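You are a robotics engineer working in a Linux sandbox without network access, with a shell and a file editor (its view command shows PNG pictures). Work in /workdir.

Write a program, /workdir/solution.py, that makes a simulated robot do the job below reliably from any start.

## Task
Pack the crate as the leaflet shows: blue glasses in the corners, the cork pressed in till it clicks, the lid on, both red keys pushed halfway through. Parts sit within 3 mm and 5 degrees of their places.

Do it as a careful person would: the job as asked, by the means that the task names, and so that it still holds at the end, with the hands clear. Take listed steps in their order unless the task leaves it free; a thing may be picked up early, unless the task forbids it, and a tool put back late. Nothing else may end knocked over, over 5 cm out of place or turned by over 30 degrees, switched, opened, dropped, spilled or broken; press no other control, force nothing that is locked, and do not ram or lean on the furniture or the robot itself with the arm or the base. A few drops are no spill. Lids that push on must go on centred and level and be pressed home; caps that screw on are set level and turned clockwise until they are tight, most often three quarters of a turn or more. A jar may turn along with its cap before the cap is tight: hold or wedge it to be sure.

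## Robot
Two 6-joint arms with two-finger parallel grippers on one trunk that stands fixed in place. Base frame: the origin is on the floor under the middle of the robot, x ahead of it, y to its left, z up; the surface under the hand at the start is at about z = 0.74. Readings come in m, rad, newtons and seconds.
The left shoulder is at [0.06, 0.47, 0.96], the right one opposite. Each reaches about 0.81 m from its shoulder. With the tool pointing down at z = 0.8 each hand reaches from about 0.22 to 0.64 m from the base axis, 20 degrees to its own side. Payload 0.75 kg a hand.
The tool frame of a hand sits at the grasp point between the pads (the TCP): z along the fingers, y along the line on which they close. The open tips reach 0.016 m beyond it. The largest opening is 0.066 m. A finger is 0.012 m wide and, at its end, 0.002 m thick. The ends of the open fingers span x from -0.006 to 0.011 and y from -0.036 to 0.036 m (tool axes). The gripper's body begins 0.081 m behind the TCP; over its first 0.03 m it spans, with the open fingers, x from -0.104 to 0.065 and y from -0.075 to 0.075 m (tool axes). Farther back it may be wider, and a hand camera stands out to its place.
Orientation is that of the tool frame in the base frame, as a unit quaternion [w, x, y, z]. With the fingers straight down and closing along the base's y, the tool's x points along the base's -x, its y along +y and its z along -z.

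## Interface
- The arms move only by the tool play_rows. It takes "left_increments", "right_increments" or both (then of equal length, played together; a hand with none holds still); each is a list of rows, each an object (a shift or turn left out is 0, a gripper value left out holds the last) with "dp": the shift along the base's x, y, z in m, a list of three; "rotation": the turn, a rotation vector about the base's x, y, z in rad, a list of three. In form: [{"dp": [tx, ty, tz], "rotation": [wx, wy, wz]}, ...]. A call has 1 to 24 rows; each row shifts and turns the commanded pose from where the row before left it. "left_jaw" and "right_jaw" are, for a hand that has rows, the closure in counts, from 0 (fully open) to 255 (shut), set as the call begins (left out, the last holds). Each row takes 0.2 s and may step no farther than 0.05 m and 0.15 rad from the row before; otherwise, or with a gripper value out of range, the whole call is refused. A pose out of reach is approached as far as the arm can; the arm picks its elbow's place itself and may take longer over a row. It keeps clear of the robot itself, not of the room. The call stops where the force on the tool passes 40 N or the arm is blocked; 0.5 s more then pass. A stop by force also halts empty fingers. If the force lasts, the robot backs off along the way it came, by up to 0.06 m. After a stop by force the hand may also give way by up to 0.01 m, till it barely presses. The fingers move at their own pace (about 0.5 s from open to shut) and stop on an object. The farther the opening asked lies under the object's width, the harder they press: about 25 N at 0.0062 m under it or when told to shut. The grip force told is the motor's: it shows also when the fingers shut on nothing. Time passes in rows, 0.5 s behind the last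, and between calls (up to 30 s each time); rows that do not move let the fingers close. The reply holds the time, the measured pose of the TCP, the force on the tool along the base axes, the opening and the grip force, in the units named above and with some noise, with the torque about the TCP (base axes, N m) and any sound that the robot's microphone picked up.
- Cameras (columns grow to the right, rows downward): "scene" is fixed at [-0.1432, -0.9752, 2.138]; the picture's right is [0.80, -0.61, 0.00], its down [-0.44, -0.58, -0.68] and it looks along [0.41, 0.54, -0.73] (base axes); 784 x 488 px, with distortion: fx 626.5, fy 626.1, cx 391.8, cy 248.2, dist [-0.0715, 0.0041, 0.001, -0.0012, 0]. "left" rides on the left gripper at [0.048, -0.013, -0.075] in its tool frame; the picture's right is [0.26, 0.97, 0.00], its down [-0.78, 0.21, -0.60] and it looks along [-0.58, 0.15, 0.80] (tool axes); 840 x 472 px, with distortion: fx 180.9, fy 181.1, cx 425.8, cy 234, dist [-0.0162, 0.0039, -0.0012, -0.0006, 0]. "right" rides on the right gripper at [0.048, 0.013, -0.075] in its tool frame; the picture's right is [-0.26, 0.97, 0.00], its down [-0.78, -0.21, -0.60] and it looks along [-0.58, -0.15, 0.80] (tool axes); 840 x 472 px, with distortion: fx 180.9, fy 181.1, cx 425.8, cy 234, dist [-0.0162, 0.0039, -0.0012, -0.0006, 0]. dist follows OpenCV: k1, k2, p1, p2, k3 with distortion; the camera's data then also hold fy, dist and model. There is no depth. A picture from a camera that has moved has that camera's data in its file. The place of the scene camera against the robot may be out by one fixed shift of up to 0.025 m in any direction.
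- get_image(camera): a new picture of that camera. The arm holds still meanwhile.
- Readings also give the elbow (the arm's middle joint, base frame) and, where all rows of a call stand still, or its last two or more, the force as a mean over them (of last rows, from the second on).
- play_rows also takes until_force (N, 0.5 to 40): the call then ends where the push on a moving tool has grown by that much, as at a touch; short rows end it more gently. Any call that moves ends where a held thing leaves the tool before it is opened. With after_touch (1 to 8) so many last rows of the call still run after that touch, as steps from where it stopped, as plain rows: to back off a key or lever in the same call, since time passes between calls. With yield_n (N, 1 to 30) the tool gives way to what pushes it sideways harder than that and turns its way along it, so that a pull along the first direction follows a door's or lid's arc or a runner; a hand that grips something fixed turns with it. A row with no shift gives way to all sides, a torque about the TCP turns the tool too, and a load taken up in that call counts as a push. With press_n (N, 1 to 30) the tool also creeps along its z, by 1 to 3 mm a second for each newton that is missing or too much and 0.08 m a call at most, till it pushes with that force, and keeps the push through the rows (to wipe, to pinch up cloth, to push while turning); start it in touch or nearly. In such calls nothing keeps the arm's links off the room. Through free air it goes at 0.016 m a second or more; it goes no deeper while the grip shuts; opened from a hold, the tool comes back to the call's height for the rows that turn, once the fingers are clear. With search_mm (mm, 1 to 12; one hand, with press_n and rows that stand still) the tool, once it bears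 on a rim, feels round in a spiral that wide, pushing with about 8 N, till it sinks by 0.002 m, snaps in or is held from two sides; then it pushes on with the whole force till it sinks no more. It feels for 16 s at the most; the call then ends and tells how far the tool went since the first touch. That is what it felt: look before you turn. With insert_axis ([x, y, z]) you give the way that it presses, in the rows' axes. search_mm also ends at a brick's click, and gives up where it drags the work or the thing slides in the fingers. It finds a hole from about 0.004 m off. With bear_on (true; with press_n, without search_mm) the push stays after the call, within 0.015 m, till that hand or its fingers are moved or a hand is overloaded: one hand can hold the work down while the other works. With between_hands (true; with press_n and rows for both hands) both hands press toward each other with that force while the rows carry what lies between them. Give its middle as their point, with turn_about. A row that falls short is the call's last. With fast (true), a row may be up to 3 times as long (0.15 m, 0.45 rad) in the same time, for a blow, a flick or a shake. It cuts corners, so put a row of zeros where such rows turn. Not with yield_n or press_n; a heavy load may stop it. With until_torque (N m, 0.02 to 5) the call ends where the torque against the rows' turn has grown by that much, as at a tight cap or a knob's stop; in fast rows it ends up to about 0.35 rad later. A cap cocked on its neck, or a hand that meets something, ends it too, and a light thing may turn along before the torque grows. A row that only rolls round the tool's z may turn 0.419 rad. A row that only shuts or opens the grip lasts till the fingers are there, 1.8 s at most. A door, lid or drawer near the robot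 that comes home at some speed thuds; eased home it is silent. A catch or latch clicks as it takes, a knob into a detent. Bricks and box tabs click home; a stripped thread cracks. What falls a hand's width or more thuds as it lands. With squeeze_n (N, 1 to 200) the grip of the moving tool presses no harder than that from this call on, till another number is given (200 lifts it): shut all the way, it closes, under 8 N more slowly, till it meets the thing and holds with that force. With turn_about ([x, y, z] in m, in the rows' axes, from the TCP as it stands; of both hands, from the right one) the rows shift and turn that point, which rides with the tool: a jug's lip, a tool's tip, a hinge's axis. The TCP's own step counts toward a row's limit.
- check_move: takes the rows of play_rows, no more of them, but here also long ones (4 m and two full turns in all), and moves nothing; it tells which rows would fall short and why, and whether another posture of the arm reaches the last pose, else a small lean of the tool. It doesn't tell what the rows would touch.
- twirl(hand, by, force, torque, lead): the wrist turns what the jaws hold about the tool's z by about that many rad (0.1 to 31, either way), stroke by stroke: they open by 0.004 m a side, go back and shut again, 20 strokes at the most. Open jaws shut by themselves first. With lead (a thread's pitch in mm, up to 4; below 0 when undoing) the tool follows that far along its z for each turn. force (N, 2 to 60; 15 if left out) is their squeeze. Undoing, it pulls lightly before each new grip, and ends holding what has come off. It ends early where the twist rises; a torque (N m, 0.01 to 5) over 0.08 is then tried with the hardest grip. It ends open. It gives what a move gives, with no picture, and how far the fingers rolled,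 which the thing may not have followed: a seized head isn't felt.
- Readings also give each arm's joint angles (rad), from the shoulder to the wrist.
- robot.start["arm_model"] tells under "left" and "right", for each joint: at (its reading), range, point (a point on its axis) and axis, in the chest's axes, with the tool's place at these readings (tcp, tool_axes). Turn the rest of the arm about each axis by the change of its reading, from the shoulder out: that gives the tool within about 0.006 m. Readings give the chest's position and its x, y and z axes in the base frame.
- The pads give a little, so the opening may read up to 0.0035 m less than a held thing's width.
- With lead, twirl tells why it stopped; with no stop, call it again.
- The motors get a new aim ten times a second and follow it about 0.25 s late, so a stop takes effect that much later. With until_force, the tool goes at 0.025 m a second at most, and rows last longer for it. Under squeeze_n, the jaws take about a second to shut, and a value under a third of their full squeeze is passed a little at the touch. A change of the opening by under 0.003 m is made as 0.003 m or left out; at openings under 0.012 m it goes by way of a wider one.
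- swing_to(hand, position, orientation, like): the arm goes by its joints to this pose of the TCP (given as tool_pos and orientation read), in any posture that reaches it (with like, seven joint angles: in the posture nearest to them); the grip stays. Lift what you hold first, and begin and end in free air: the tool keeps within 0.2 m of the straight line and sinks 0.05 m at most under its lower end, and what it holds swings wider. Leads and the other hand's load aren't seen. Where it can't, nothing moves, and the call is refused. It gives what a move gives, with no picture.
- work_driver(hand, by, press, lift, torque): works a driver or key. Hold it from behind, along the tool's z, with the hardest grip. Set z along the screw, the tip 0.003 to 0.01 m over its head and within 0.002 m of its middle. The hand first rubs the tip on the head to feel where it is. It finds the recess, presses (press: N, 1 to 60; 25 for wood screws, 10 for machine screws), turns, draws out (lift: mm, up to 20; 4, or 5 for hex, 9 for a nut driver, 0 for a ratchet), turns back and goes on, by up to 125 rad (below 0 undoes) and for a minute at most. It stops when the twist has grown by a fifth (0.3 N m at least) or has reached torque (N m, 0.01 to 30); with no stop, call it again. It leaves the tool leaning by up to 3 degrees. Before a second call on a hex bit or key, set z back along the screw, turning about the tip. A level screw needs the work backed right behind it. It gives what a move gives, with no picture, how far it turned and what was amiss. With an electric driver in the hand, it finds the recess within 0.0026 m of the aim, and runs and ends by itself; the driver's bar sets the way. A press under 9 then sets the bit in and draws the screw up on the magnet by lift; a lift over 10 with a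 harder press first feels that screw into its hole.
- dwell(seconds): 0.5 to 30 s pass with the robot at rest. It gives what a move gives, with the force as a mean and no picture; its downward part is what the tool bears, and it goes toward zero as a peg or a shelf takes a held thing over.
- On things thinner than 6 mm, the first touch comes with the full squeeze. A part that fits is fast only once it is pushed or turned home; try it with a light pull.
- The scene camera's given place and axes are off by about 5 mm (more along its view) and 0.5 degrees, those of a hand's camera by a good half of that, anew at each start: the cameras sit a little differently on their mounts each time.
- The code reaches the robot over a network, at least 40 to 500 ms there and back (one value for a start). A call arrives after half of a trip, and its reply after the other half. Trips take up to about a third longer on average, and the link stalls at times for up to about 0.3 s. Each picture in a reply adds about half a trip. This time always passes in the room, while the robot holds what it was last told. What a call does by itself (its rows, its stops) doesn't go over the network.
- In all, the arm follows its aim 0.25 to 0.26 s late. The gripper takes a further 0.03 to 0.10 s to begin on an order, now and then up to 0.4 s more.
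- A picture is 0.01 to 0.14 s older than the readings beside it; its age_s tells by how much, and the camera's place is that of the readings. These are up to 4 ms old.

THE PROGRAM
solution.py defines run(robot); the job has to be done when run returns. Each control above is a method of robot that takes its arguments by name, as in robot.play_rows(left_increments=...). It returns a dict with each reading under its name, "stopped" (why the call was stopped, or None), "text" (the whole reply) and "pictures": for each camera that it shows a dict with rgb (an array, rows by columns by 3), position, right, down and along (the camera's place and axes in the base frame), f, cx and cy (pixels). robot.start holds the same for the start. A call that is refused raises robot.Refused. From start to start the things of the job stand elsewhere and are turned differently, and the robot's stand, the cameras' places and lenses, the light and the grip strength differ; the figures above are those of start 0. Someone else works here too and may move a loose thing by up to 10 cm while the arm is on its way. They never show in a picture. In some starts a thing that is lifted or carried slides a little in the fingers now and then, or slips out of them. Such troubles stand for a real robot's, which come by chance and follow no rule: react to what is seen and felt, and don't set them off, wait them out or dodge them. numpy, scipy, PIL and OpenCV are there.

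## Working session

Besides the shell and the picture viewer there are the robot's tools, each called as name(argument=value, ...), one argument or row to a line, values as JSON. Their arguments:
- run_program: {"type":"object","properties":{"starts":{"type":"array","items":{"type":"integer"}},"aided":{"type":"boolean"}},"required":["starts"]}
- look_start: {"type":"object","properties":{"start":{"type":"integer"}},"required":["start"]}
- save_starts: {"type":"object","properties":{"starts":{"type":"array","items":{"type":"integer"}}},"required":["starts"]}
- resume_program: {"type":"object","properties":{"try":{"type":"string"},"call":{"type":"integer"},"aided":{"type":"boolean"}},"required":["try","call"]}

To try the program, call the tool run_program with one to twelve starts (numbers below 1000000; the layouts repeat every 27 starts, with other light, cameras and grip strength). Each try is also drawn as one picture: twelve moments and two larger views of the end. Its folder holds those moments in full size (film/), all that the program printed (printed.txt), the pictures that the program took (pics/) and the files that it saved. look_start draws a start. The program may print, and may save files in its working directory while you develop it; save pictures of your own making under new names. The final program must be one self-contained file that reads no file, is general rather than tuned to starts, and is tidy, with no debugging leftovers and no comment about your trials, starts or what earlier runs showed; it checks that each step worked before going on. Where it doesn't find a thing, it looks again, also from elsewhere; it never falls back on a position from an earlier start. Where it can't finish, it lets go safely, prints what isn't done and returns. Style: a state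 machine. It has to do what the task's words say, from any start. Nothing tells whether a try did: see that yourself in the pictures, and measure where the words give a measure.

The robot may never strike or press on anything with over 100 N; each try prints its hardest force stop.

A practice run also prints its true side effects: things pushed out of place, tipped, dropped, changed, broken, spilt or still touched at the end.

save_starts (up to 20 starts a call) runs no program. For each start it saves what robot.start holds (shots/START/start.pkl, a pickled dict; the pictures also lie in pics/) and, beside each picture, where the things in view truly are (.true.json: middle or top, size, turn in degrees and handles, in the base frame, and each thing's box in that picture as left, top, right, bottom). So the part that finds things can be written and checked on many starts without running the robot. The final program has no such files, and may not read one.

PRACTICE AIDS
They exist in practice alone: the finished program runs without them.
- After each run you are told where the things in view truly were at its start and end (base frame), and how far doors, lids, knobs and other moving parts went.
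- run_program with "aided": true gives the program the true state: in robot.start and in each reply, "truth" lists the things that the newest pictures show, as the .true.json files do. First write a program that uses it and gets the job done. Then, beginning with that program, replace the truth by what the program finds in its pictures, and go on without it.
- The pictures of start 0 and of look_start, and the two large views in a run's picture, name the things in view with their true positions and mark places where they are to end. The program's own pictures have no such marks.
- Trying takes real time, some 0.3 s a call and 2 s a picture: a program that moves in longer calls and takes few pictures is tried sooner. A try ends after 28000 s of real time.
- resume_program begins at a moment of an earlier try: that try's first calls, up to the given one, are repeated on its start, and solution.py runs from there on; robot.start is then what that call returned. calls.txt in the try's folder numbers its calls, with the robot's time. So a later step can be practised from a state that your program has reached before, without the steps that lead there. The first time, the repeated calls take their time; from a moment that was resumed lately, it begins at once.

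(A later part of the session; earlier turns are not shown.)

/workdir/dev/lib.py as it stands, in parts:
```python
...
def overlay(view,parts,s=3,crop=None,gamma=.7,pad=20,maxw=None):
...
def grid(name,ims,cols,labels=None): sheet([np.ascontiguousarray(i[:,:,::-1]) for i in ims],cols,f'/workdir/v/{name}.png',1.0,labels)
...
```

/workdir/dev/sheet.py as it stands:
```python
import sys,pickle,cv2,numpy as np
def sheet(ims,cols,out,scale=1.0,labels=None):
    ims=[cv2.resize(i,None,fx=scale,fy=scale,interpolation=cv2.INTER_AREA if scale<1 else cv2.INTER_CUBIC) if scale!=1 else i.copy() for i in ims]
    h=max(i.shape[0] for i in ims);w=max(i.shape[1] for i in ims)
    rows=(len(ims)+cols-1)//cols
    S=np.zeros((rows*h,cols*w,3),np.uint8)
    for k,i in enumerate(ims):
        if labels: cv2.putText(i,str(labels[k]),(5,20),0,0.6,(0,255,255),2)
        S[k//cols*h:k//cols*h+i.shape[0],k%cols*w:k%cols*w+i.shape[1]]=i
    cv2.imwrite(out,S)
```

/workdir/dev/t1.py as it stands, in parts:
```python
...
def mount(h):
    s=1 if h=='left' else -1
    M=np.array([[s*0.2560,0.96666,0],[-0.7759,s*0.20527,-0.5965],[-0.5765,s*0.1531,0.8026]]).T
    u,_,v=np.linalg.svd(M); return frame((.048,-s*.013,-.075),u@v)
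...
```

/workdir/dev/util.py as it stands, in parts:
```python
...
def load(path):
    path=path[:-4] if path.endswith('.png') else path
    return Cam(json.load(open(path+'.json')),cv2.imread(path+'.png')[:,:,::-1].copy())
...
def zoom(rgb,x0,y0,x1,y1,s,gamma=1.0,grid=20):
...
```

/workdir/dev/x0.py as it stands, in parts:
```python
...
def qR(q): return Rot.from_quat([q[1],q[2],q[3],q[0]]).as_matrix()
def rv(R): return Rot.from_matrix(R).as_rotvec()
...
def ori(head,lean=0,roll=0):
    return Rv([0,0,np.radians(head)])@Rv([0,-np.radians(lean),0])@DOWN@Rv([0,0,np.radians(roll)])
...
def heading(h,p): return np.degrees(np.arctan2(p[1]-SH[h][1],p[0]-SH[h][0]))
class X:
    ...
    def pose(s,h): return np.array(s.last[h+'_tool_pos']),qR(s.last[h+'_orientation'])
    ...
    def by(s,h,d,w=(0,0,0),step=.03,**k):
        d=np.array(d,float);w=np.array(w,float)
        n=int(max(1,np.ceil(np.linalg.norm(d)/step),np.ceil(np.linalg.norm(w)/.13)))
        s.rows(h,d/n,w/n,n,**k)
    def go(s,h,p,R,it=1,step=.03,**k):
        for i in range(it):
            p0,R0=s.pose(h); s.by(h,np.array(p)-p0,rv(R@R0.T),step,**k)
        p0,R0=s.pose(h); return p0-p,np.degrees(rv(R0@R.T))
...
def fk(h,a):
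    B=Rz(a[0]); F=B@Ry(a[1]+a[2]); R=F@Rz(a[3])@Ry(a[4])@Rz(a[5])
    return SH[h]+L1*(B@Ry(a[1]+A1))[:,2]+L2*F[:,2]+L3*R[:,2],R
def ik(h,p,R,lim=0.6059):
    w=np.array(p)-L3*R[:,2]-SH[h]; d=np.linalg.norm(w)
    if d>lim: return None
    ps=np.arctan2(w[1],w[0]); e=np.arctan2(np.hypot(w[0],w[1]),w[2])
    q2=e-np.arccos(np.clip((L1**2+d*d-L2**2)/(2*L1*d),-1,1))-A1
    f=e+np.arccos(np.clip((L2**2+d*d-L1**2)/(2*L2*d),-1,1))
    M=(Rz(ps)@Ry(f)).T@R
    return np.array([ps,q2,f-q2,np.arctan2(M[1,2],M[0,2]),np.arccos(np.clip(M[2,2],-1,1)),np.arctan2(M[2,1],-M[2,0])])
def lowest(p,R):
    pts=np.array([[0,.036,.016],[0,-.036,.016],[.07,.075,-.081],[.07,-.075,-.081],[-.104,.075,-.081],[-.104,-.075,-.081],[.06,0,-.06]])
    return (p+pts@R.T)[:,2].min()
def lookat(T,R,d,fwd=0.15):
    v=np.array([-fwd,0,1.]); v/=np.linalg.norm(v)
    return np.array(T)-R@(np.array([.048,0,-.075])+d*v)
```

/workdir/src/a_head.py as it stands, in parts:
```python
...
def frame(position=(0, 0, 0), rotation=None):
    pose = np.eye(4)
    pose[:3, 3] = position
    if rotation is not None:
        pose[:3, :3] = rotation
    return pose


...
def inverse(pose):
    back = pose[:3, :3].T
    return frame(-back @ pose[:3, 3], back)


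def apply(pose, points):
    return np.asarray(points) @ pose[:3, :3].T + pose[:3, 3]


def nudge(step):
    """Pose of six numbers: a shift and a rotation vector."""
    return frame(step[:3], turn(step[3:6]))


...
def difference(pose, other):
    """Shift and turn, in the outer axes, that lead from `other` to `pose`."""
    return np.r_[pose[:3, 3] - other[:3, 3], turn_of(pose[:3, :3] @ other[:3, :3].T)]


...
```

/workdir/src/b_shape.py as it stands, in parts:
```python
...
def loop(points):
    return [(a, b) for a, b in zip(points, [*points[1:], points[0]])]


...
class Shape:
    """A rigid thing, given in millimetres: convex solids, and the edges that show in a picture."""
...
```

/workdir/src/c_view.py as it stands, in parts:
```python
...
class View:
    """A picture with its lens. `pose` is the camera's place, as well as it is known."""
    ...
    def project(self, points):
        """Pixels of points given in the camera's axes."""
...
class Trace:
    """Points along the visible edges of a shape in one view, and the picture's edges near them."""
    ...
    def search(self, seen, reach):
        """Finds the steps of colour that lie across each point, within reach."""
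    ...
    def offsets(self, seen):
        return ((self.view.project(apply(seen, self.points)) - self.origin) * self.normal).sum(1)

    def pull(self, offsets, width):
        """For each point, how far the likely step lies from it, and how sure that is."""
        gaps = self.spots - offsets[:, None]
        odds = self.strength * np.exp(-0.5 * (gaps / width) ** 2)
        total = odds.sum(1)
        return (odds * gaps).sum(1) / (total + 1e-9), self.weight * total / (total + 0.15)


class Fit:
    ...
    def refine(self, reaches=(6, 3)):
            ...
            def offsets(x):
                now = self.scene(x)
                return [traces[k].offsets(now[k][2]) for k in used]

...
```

```bash
cd /workdir/dev; cat > t4.py <<'E'
from t1 import *
import x0
for s in (6,1):
    T,L=pickle.load(open(f'/workdir/runs/006_start{s}/log.pkl','rb'))
    for h in HANDS:
        sg=np.array([-1,1,1,-1,1,-1]) if h=='left' else 1
        d=[];e=[]
        for hh,kind,r,pic in L:
            if hh!=h: continue
            q=np.delete(r[h+'_joint angles'],2)*sg; p,R=x0.fk(h,q); d.append(np.array(r[h+'_tool_pos'])-p); e.append((View(pic).pose@inverse(mount(h)))[:3,3]-p)
        print(s,h,'read-fk',(np.mean(d,0)/MM).round(1),(np.std(d,0)/MM).round(2),'cam-fk',(np.mean(e,0)/MM).round(1),(np.std(e,0)/MM).round(2))
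V=np.array([(10.8,0,15.3),(2.1,0,14.6),(-24.5,6.6,-48),(21.3,5.3,-38.5),(10.8,2,15.3),(21.3,23,-38.5),(4.3,1.75,-2.8),(-14.8,7,-55.7),(12,6.1,-43.4),(15,7.1,-55.7),
  (20.8,8.1,-59.5),(20.8,8.1,-70.5),(20.8,26.3,-59.5),(20.8,26.3,-70.5),(-18,8.1,-60),(-18,8.1,-70.5),(13.7,8.05,-62.1),(1.7,8.05,-62.1),(-10.3,8.05,-62.1)],float)
def fedges(V):
    E=[(V[a],V[b]) for a,b in ((0,1),(1,2),(4,5),(6,7),(6,8),(7,9),(10,11),(12,13),(14,15))]
    for k in (16,17,18): E+=loop([V[k]+(1.15*np.cos(a),0,1.15*np.sin(a)) for a in np.arange(6)*np.pi/3])
    return np.array(E)
KN=np.array([(23.5+5*np.cos(a),y,-53+5*np.sin(a)) for a in np.arange(10)*np.pi/5 for y in (8,26)])
def fshape(V,w):
    E=fedges(V)+(0,w*500,0); S=[KN+(0,w*500,0),box((-17,20),(8.6+w*500,26+w*500),(-70,-60))]
    return Shape(S+[x*(1,-1,1) for x in S],np.r_[E,E*(1,-1,1)])
if __name__=='__main__':
  groups=[]
  for s in (6,1,13):
    T,L=pickle.load(open(f'/workdir/runs/006_start{s}/log.pkl','rb'))
    for h in HANDS: groups.append([h,np.zeros(6),[(View(p),r[h+'_grip_width']) for hh,k,r,p in L if hh==h][:6]])
  for s in range(40):
    d=pickle.load(open(f'/workdir/shots/{s}/start.pkl','rb'))
    for h in HANDS: groups.append([h,np.zeros(6),[(View(d['pictures'][h]),d[h+'_grip_width'])]])
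  sp=np.r_[[.002]*3,[.25*DEG]*3]; V0=V.copy(); n=V.size
  for reach in (5,4,3,2,2,2):
    H=np.eye(n)/1.5**2; g=-(V-V0).ravel()/1.5**2; sup=[]
    for G in groups:
        h,x,vs=G; sh=[fshape(V,w) for v,w in vs]; pose=lambda x:inverse(mount(h)@nudge(x))
        f=Fit(lambda x:[(v,S,pose(x),()) for (v,w),S in zip(vs,sh)],sp,x).refine((16,8,reach) if reach==5 else (reach,)); G[1]=x=f.x; sup.append(f.support)
        if f.support<.45: continue
        A=np.zeros((n+6,n+6)); b=np.zeros(n+6); A[:6,:6]=np.diag(1/sp**2); b[:6]=-x/sp**2
        for (v,w),S in zip(vs,sh):
            t=Trace(v,S,pose(x)); t.search(pose(x),reach); gap,wt=t.pull(np.zeros(t.count),max(.7,reach/2.5))
            J=[t.offsets(pose(x+e*1e-5))/1e-5 for e in np.eye(6)]
            for e in np.eye(n):
                E=(fedges(V+e.reshape(-1,3)*.02)+(0,w*500,0))*MM; E=np.r_[E,E*(1,-1,1)]; P=E[t.index,0]+t.share[:,None]*(E[t.index,1]-E[t.index,0])
                J.append(((v.project(apply(pose(x),P))-t.origin)*t.normal).sum(1)/.02)
            J=np.array(J).T; A+=J.T@(J*wt[:,None]); b+=J.T@(wt*gap)
        K=A[6:,:6]@np.linalg.inv(A[:6,:6]); H+=A[6:,6:]-K@A[:6,6:]; g+=b[6:]-K@b[:6]
    V=V+np.linalg.solve(H,g).reshape(-1,3); print(reach,np.percentile(sup,[0,10,50,90]).round(2))
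  print(V.round(2).tolist())
  for h in HANDS:
    X=np.array([G[1] for G in groups if G[0]==h]); print(h,(X.mean(0)*np.r_[[1e3]*3,[1/DEG]*3]).round(2),(X.std(0)*np.r_[[1e3]*3,[1/DEG]*3]).round(2))
  for G in groups[:6]: print(G[0],(G[1]*np.r_[[1e3]*3,[1/DEG]*3]).round(2))
  ims=[overlay(v,[(fshape(V,w),inverse(mount(G[0])@nudge(G[1])))],crop=(100,150,780,472),s=1.35) for G in (groups[0],groups[5]) for v,w in G[2][:2]]
  grid('a',ims,2)
E
python3 t4.py
```

```text
6 left read-fk [-0.2  0.2  0.2] [0.26 0.33 0.49] cam-fk [-0.1  0.3 -0.8] [0.42 0.46 0.7 ]
6 right read-fk [-0.3 -0.3  0.2] [0.37 0.27 0.47] cam-fk [0.3 0.8 0.7] [0.77 0.34 0.56]
1 left read-fk [-0.4  0.1  0.1] [0.21 0.17 0.37] cam-fk [-0.6  0.1 -1.1] [0.23 0.33 0.49]
1 right read-fk [-0.2 -0.3  0.3] [0.33 0.27 0.34] cam-fk [ 2.8  0.7 -0.1] [0.45 0.97 0.63]
5 [0.27 0.36 0.67 0.74]
4 [0.26 0.39 0.63 0.72]
3 [0.27 0.41 0.74 0.84]
2 [0.28 0.42 0.75 0.84]
2 [0.29 0.42 0.76 0.84]
2 [0.29 0.43 0.78 0.84]
[[10.78, -0.27, 14.72], [-0.83, -0.31, 15.18], [-23.38, 5.75, -48.48], [21.3, 5.3, -38.5], [9.14, 0.95, 14.5], [19.81, 23.8, -38.46], [2.6, 1.57, -2.72], [-16.22, 6.62, -56.1], [10.72, 5.58, -43.71], [15.01, 7.18, -56.02], [19.32, 7.75, -59.46], [19.29, 7.73, -71.22], [19.85, 25.33, -59.1], [19.78, 25.31, -70.34], [-17.68, 7.07, -60.01], [-17.7, 7.02, -70.52], [12.35, 7.62, -62.37], [0.62, 7.42, -62.4], [-10.93, 7.15, -62.46]]
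left [ 0.61 -0.44 -0.2   0.02  0.03 -0.05] [1.3  1.73 1.52 0.17 0.19 0.19]
right [-0.19 -0.16  0.07 -0.    0.09  0.03] [1.59 1.21 1.88 0.26 0.26 0.3 ]
left [ 0.24  0.57  1.86 -0.1  -0.32 -0.19]
right [-2.49 -0.23 -0.43  0.02  0.11 -0.41]
left [ 2.14  3.22 -0.1  -0.25 -0.35  0.03]
right [-1.61 -1.91  0.4  -0.3   1.33 -0.88]
left [-0.13  0.12  0.23 -0.07 -0.15 -0.12]
right [ 2.39  0.4   0.39 -0.26  0.22  0.16]
```

View /workdir/v/a.png

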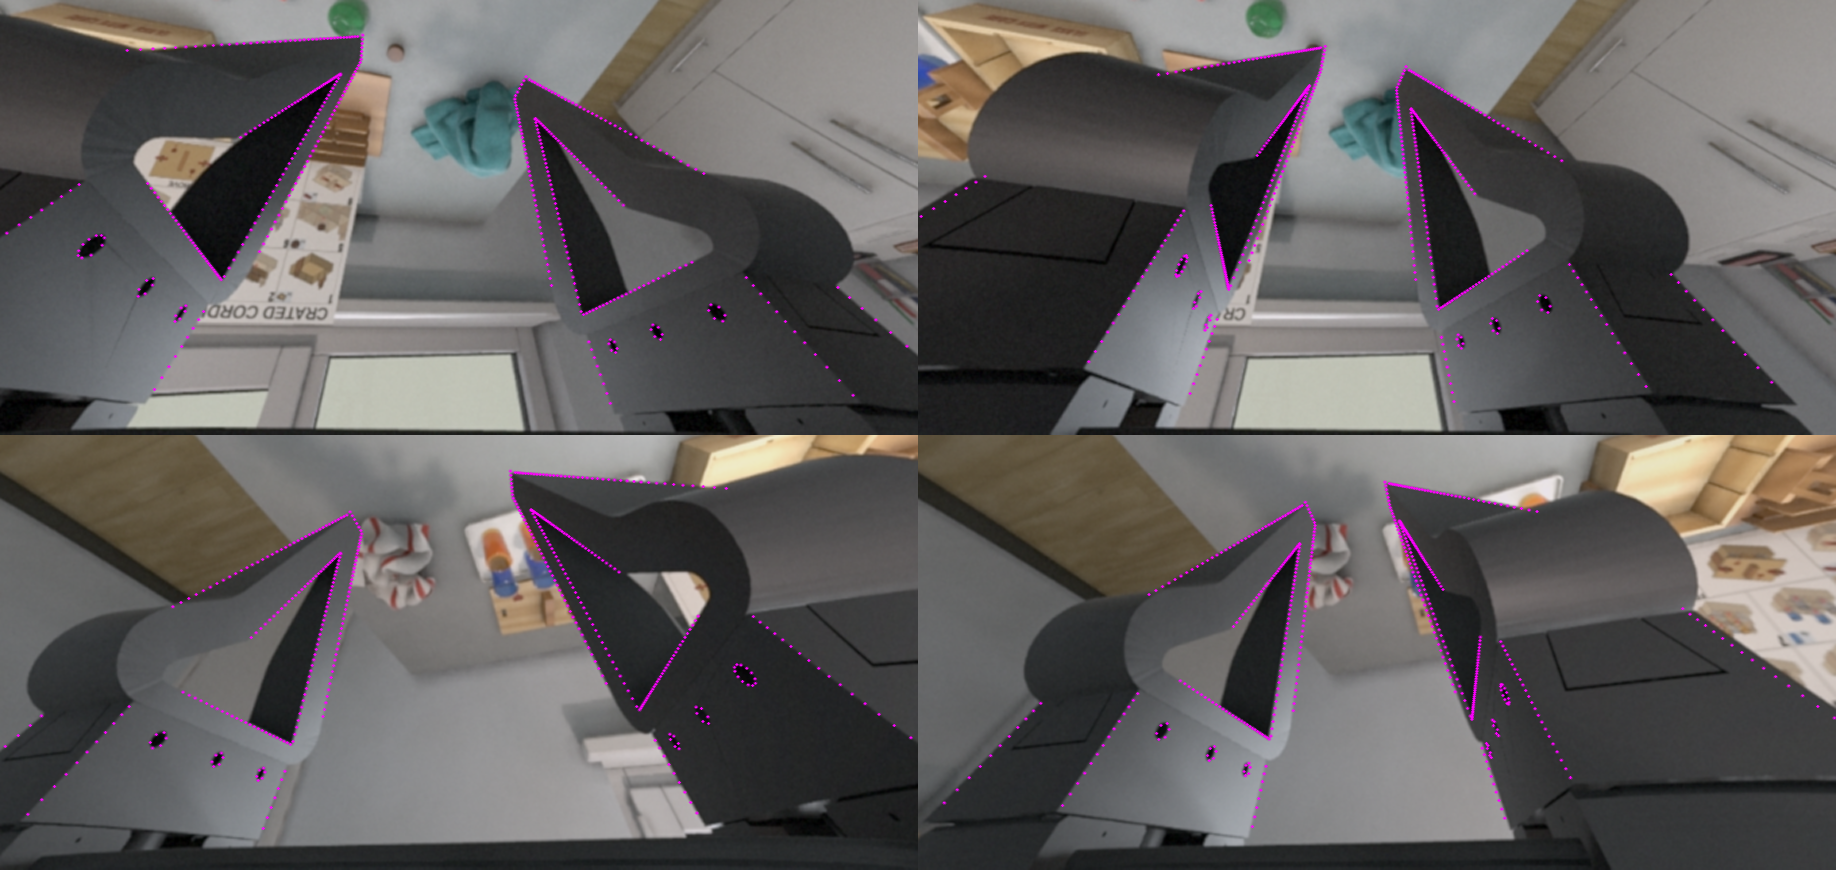

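```bash
cd /workdir
cat > solution.py <<'E'
import sys,pickle; sys.path.insert(0,'/workdir/dev')
from x0 import *
def run(robot):
    x=X(robot); T={}
    for t in robot.start['truth']: T.setdefault(t['name'],[]).append(t)
    rng=np.random.default_rng(2); log=[]; fr=[]
    home={'left':[.3,.4,1.02],'right':[.3,-.4,1.02]}
    for h in home: x.go(h,home[h],ori(0))
    h='left'
    def jrows(qs,tag):
        nonlocal cmd
        rows=[]
        for q in qs:
            p0,R0=fk(h,cmd); p,R=fk(h,q); rows.append({'dp':(p-p0).tolist(),'rotation':rv(R@R0.T).tolist()}); cmd=q
        x.last=robot.play_rows(**{h+'_increments':rows}); fr.append((tag,cmd.copy(),x.last))
    for p,R in (([.36,.05,.93],ori(-57,5)),([.35,.3,.9],ori(0,0))):
        cmd=ik(h,p,R); q=Rot.from_matrix(R).as_quat()
        x.last=robot.swing_to(hand=h,position=p,orientation=[q[3],q[0],q[1],q[2]]); fr.append(('swing',cmd.copy(),x.last))
        jrows([cmd+.025,cmd+.05],'big')
        for k in range(12): jrows([cmd-.003],'dn')
        for k in range(10): jrows([cmd+.003],'up')
        jrows([cmd]*10,'wait'); jrows([cmd]*20,'wait')
        for amp in (.02,.012):
            for sg in (1,-1):
                jrows([cmd+sg*.02,cmd+sg*.04],'big')
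                jrows([cmd+amp*(1-k/8)*(-1)**(k+1)*sg for k in range(8) for _ in range(2)]+[cmd],'dither')
        for sg in (1,-1):
            jrows([cmd+sg*.005*k for k in range(1,11)],'slow'); jrows([cmd]*3,'wait')
    def tour(h,name,Tg,n,dr,zmin,lr=(0,35),rr=70,hr=40):
        k=0
        for tries in range(3000):
            R=ori(heading(h,Tg)+rng.uniform(-hr,hr),rng.uniform(*lr),rng.uniform(-rr,rr))
            p=lookat(Tg,R,rng.uniform(*dr),rng.uniform(.0,.45)); a=ik(h,p,R,.59)
            if a is None or lowest(p,R)<zmin or a[4]<.4 or abs(a[5])>2.7: continue
            if zmin<.87 and np.abs(p[:2]-C[:2]).max()<.2: continue
            if zmin<.87: x.by(h,[0,0,.04]); x.go(h,p+[0,0,.04],R)
            x.go(h,p,R); x.by(h,[0,0,0]); r=robot.get_image(camera=h); log.append((h,name,x.last,r['pictures'][h])); k+=1
            if k==n: break
    C=np.array(T['plywood crate'][0]['centre']); C[2]=.78
    x.go(h,[.35,.25,.97],ori(0))
    tour(h,'crate',C,8,(.15,.28),.885)
    tour(h,'rack',np.array(T['card divider'][1]['centre']),7,(.15,.25),.84)
    tour(h,'flask',np.array(T['green flask'][0]['centre']),6,(.13,.2),.825,(-10,45),120)
    x.go(h,home[h],ori(0)); h='right'
    tour(h,'crate',C,6,(.2,.3),.895)
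    tour(h,'glass',np.array(T['orange cordial glass'][2]['centre'])+[.03,0,.01],7,(.13,.24),.845,(-10,40),120)
    tour(h,'lid',np.array(T['crate lid'][0]['centre']),6,(.16,.28),.845,(10,50))
    x.go(h,home[h],ori(0))
    pickle.dump((robot.start['truth'],log,fr),open('log.pkl','wb'))
E
```

```text
(no output)
```

run_program(
  starts=[15,11],
  aided=true,
)

```text
start 15: the program ran to its end; ended at 360 s after 253 calls; force stops 0; side effects: none; picture: runs/007_start15/film.png
truly, at the start (base frame, m): plywood crate middle [0.471, 0.06, 0.798], turned -84.0 degrees; crate lid middle [0.706, -0.258, 0.757], turned -82.0 degrees; card divider middle [0.528, 0.31, 0.769], turned -90.0 degrees; card divider middle [0.562, 0.31, 0.769], turned -90.0 degrees; card divider middle [0.596, 0.31, 0.769], turned -90.0 degrees; card divider middle [0.63, 0.31, 0.769], turned -90.0 degrees; green flask middle [0.333, 0.376, 0.769], turned 167.0 degrees; red lid key middle [0.318, 0.282, 0.748], turned 20.0 degrees; red lid key middle [0.627, 0.123, 0.748], turned 32.0 degrees; blue cordial glass middle [0.538, -0.149, 0.779], turned 90.0 degrees; blue cordial glass middle [0.539, -0.215, 0.779], turned 90.0 degrees; blue cordial glass middle [0.539, -0.281, 0.779], turned 90.0 degrees; blue cordial glass middle [0.539, -0.347, 0.779], turned 90.0 degrees; orange cordial glass middle [0.472, -0.149, 0.779], turned 90.0 degrees; orange cordial glass middle [0.473, -0.215, 0.779], turned 90.0 degrees; orange cordial glass middle [0.473, -0.281, 0.779], turned 90.0 degrees
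truly, at the end (base frame, m): plywood crate middle [0.471, 0.06, 0.798], turned -84.0 degrees; crate lid middle [0.706, -0.258, 0.757], turned -82.0 degrees; card divider middle [0.528, 0.31, 0.769], turned -90.0 degrees; card divider middle [0.562, 0.31, 0.769], turned -90.0 degrees; card divider middle [0.596, 0.31, 0.769], turned -90.0 degrees; card divider middle [0.63, 0.31, 0.769], turned -90.0 degrees; green flask middle [0.333, 0.376, 0.769], turned 167.0 degrees; red lid key middle [0.318, 0.282, 0.748], turned 20.0 degrees; red lid key middle [0.627, 0.123, 0.748], turned 32.0 degrees; blue cordial glass middle [0.538, -0.149, 0.779], turned 90.0 degrees; blue cordial glass middle [0.539, -0.215, 0.779], turned 90.0 degrees; blue cordial glass middle [0.539, -0.281, 0.779], turned 90.0 degrees; blue cordial glass middle [0.539, -0.347, 0.779], turned 90.0 degrees; orange cordial glass middle [0.472, -0.149, 0.779], turned 90.0 degrees; orange cordial glass middle [0.473, -0.215, 0.779], turned 90.0 degrees; orange cordial glass middle [0.473, -0.281, 0.779], turned 90.0 degrees

start 11: the program ran to its end; ended at 316 s after 253 calls; force stops 0; side effects: none; picture: runs/007_start11/film.png
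truly, at the start (base frame, m): plywood crate middle [0.503, 0.035, 0.798], turned -90.0 degrees; crate lid middle [0.707, -0.219, 0.757], turned -82.0 degrees; card divider middle [0.536, 0.308, 0.769], turned -90.0 degrees; card divider middle [0.57, 0.309, 0.769], turned -90.0 degrees; card divider middle [0.604, 0.309, 0.769], turned -90.0 degrees; card divider middle [0.638, 0.309, 0.769], turned -90.0 degrees; green flask middle [0.358, 0.333, 0.769], turned 123.0 degrees; red lid key middle [0.313, 0.204, 0.748], turned -144.0 degrees; red lid key middle [0.377, 0.085, 0.748], turned -96.0 degrees; blue cordial glass middle [0.538, -0.131, 0.779], turned 90.0 degrees; blue cordial glass middle [0.538, -0.197, 0.779], turned 90.0 degrees; blue cordial glass middle [0.538, -0.263, 0.779], turned 90.0 degrees; blue cordial glass middle [0.538, -0.329, 0.779], turned 90.0 degrees; orange cordial glass middle [0.472, -0.131, 0.779], turned 90.0 degrees; orange cordial glass middle [0.472, -0.197, 0.779], turned 90.0 degrees; orange cordial glass middle [0.472, -0.263, 0.779], turned 90.0 degrees
truly, at the end (base frame, m): plywood crate middle [0.503, 0.035, 0.798], turned -90.0 degrees; crate lid middle [0.707, -0.219, 0.757], turned -82.0 degrees; card divider middle [0.536, 0.308, 0.769], turned -90.0 degrees; card divider middle [0.57, 0.309, 0.769], turned -90.0 degrees; card divider middle [0.604, 0.309, 0.769], turned -90.0 degrees; card divider middle [0.638, 0.309, 0.769], turned -90.0 degrees; green flask middle [0.358, 0.333, 0.769], turned 123.0 degrees; red lid key middle [0.313, 0.204, 0.748], turned -144.0 degrees; red lid key middle [0.377, 0.085, 0.748], turned -96.0 degrees; blue cordial glass middle [0.538, -0.131, 0.779], turned 90.0 degrees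; blue cordial glass middle [0.538, -0.197, 0.779], turned 90.0 degrees; blue cordial glass middle [0.538, -0.263, 0.779], turned 90.0 degrees; blue cordial glass middle [0.538, -0.329, 0.779], turned 90.0 degrees; orange cordial glass middle [0.472, -0.131, 0.779], turned 90.0 degrees; orange cordial glass middle [0.472, -0.197, 0.779], turned 90.0 degrees; orange cordial glass middle [0.472, -0.263, 0.779], turned 90.0 degrees
```

```bash
cd /workdir/dev; cat > t5.py <<'E'
from t1 import *
import x0
sg=np.array([-1,1,1,-1,1,-1])
for s in (15,11):
    T,L,fr=pickle.load(open(f'/workdir/runs/007_start{s}/log.pkl','rb'))
    for k,(tag,cmd,r) in enumerate(fr):
        q=x0.ik('left',r['left_tool_pos'],x0.qR(r['left_orientation']),1); qj=np.delete(r['left_joint angles'],2)*sg
        if (s==15 and k<38) or (tag in('swing','wait','dither','slow') and (s==15 or k<38) and False) or (k%38 in (0,13,23,27,29,34,36) and k>=38 and s==15) or (s==11 and k in (13,23,27,29)): print(s,tag,((cmd-qj)*1000).round(0).astype(int),((cmd-q)*1000).round(1),r['left_force'],r['time'])
    for h in HANDS:
        d=np.array([difference(View(p).pose@inverse(mount(h)),frame(r[h+'_tool_pos'],x0.qR(r[h+'_orientation']))) for hh,k,r,p in L if hh==h])
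        R=[x0.qR(r[h+'_orientation']) for hh,k,r,p in L if hh==h]; dt=np.array([a.T@b[:3] for a,b in zip(R,d)])
        print(h,'world',(d[:,:3].mean(0)/MM).round(1),(d[:,:3].std(0)/MM).round(2),'tool',(dt.mean(0)/MM).round(1),(dt.std(0)/MM).round(2),(d[:,3:].std(0)/DEG).round(2))
E
python3 t5.py
```

```text
15 swing [ -3  -6 -15   1  -6   3] [ -1.6  -3.2 -20.5  -0.7  -1.7   5.2] [-3.1, 3.7, -1.2] 7.0
15 big [ 3 -7  0  6 11 -1] [ 1.6 -4.4 -2.8  5.8 12.4 -0.4] [0.2, -0.8, 1.8] 8.2
15 dn [  0 -11  -5   1  -1  -4] [  0.4 -11.2  -5.5   0.1  -1.4  -3.8] [-1.0, 0.5, 0.9] 9.1
15 dn [ -3 -14  -8  -2  -4  -7] [ -1.2 -14.5  -8.   -2.8  -4.7  -5.4] [-0.9, 2.3, 0.0] 10.0
15 dn [ -2 -17  -9  -5  -4   1] [ -2.3 -17.  -11.6  -3.2  -2.6   1.9] [-1.0, 1.3, 0.3] 10.9
15 dn [ -3 -22  -8   1  -7  -1] [ -4.5 -19.2 -12.8   0.6  -3.1  -1.2] [-2.3, 3.0, -0.5] 11.8
15 dn [ -1 -23 -10  -2  -6   0] [ -1.7 -23.6 -11.1  -3.7  -5.9   0.8] [-1.9, 2.6, -1.3] 12.7
15 dn [ -2 -26  -6  -3  -9   0] [ -3.  -26.6  -6.8  -2.5 -10.1  -0.7] [-1.4, 1.1, -1.5] 13.6
15 dn [ -4 -29  -3  -1 -10  -3] [ -4.7 -29.2  -4.5  -0.4 -10.1  -2. ] [-0.7, 1.0, -1.6] 14.6
15 dn [ -5 -32  -5  -4  -8  -4] [ -4.6 -31.   -8.7  -2.1  -6.1  -4. ] [-0.9, 1.8, -1.0] 15.5
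15 dn [ -3 -35  -8   0  -6  -3] [ -2.5 -34.3  -9.3  -0.9  -5.2  -1.2] [-0.5, 1.3, -1.0] 16.4
15 dn [ -2 -38  -5  -1  -7  -5] [ -2.5 -36.7  -8.1  -1.8  -7.8  -3.6] [-1.2, 1.9, -1.0] 17.3
15 dn [ -3 -41  -5   1  -3  -6] [ -4.  -39.2  -8.6   1.2  -2.4  -3.9] [1.5, -1.6, -0.5] 18.2
15 dn [ -1 -44  -6  -2  -5  -5] [ -1.5 -42.9  -8.2  -1.6  -3.6  -4.1] [-0.2, -0.2, -1.3] 19.1
15 up [  2 -40  -1   1  -3  -2] [  2.6 -37.4  -5.7   0.5  -0.8   0.1] [-0.3, -0.1, -0.7] 20.0
15 up [  1 -37   2   4  -2  -3] [  1.6 -35.2  -1.1   4.4  -0.4  -1.1] [0.7, -1.1, 0.0] 21.0
15 up [  3 -34   5   0  -2   0] [  3.1 -32.3   1.    0.7  -1.5   0.4] [-0.4, -0.2, -0.8] 21.9
15 up [  0 -31   2   3   1   0] [  0.7 -27.7  -1.6   2.6   2.9   0.1] [1.6, -3.3, 0.1] 22.8
15 up [  3 -28   5   1  -3   3] [  3.3 -26.    2.5  -0.3  -0.8   1.5] [0.2, 0.5, -0.6] 23.7
15 up [  1 -25   7   4   0   0] [  0.9 -23.2   3.7   2.4  -0.1   1.8] [1.3, -0.7, 1.1] 24.6
15 up [  2 -22   6   0  -4   3] [  2.1 -19.4   1.9   0.4  -1.8   4.4] [-0.2, -0.4, -0.7] 25.5
15 up [  2 -19   4   3  -5   5] [  1.6 -16.3  -0.1   2.8  -2.8   5.8] [-0.4, 0.7, 0.4] 26.4
15 up [  1 -16   7  -1  -4   1] [  1.7 -13.7   2.8  -0.1  -1.5   1.2] [-1.4, 0.9, 0.1] 27.4
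15 up [  3 -13   1   3  -1   4] [  3.5 -11.6  -0.5   2.4  -0.4   5. ] [0.8, -2.7, 1.4] 28.3
15 wait [  3 -13  -1   3   1   4] [  2.9 -10.8  -5.4   2.3   3.7   4.6] [0.4, -2.1, 0.2] 31.0
15 wait [  3 -14  -4   3   1   4] [  2.1 -10.7  -8.7   3.    5.2   3.6] [-0.2, -0.6, 1.0] 35.8
15 big [ 2 -8  5  3  4  5] [ 2.1 -3.4 -1.7  4.2  8.6  5.2] [0.1, -0.4, 1.7] 36.9
15 dither [  1 -25  -2   3  -1   2] [ -0.5 -22.6  -6.2   2.3   1.7   1.8] [-0.1, 0.2, 0.3] 41.0
15 big [ -1 -46 -15  -2  -6  -2] [ -1.2 -41.8 -22.1  -2.3  -0.2  -1.1] [0.4, 0.3, -1.5] 42.1
15 dither [ -1 -27  -4   0  -1  -2] [ -0.4 -25.4  -6.8  -0.2  -0.6  -0.6] [2.2, -1.1, 0.2] 46.2
15 big [ 4 -6  1  0  8  4] [ 5.1 -5.1 -1.9  0.5  8.9  4.9] [0.1, -0.1, 0.8] 47.4
15 dither [  1 -18  -6   1  -3   2] [  0.8 -16.3  -8.3   1.9  -0.6   3. ] [-0.9, 1.4, 0.0] 51.5
15 big [ -1 -46 -16  -4  -4  -3] [ -1.1 -44.2 -18.1  -4.2  -2.4  -2.3] [0.0, -0.3, -1.3] 52.6
15 dither [ -1 -34  -8   0   1   0] [ -0.4 -31.7 -10.3   0.3   3.   -0.5] [0.2, -1.4, -0.7] 56.8
15 slow [ 5 -3 -5  3  7  7] [ 4.5 -0.  -7.4  2.7  9.7  6.8] [-0.6, -0.8, 0.2] 59.5
15 wait [ 2 -3 -5  3  6  5] [ 2.7 -0.5 -9.8  1.2 10.1  5.5] [-1.5, -0.2, 1.1] 60.8
15 slow [ -3 -46 -16   2  -1  -3] [ -3.1 -45.4 -16.4   2.2  -2.2  -3.4] [0.4, 0.0, -2.1] 63.6
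15 wait [ -3 -44 -15   2  -1  -3] [ -2.4 -44.2 -15.3   0.6  -1.   -2.3] [0.0, 1.0, -0.9] 64.9
15 swing [  4 -33   6  -2  -5  -6] [  4.5 -32.7   4.7  -2.8  -3.5  -4.1] [2.6, -1.6, 0.1] 66.7
15 dn [ -8 -28 -15   2  -5 -12] [ -8.3 -27.1 -16.2   1.4  -3.  -11.5] [0.7, 0.1, -1.5] 78.8
15 up [ 3 -2  1  4  6  3] [ 3.5  0.5 -1.4  2.2  7.5  4.1] [-0.4, -0.9, 0.9] 87.9
15 dither [ -3 -14  -2   2  -1  -4] [ -3.9 -11.8  -4.3   0.5   1.9  -3. ] [0.5, -1.0, 0.6] 100.6
15 dither [  3 -19  -4  -1   3   1] [  3.  -17.6  -5.4  -0.7   3.6   1.6] [0.5, -0.2, 0.1] 105.9
15 slow [ 4 -2  4  1  4  2] [ 3.8 -0.9  1.5  1.8  5.4  3.5] [-0.1, -0.6, 1.0] 119.0
15 slow [ -1 -31 -13  -5  -4  -6] [ -2.2 -30.9 -13.4  -3.8  -2.7  -7.7] [0.4, -0.2, -1.7] 123.1
left world [ 0.5  0.3 -1.9] [0.39 0.62 0.24] tool [-0.2  0.6  1.9] [0.29 0.28 0.18] [0.05 0.04 0.03]
right world [ 0.7 -1.3  0.8] [0.24 0.16 0.22] tool [-0.1 -1.1 -0.8] [0.9  0.46 0.31] [0.04 0.05 0.05]
11 dn [ -1 -41 -10  -2  -5   0] [ -1.8 -40.3 -10.7  -3.5  -4.6   0.5] [-0.2, 1.2, -1.1] 18.2
11 up [  3 -11   5   3  -1   0] [ 1.5 -9.7  4.1  4.4 -1.5  0.6] [0.5, 0.6, 0.3] 26.1
11 dither [  1 -18   5   1  -6   2] [  1.4 -15.7  -1.6  -0.3  -2.3   2.2] [-0.4, 0.4, 0.4] 38.3
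11 dither [ -3 -30  -2   3   1  -2] [ -2.  -28.9  -4.6   3.6   2.4  -0.4] [1.9, -2.5, 0.3] 43.2
left world [ 0.   0.3 -1.1] [0.24 0.17 0.15] tool [0.4 0.2 1. ] [0.22 0.23 0.15] [0.04 0.05 0.05]
right world [ 0.2 -1.3  0.5] [0.25 0.21 0.16] tool [ 0.1 -0.8 -0.5] [0.7  0.66 0.26] [0.04 0.04 0.04]
```

```bash
cd /workdir/dev
python3 - <<'E'
from lib import *
T,L,fr=pickle.load(open('/workdir/runs/007_start15/log.pkl','rb'))
ims=[]
for k in (9,11,13,16,18,20,29,31,33,36,38,39):
    v=View(L[k][3]); ims.append(zoom(v.colour.clip(0,1)*255,215,0,635,250,1.5,.8,0)[::-1,::-1])
grid('a',ims,3,(9,11,13,16,18,20,29,31,33,36,38,39))
E
```

```text
(no output)
```

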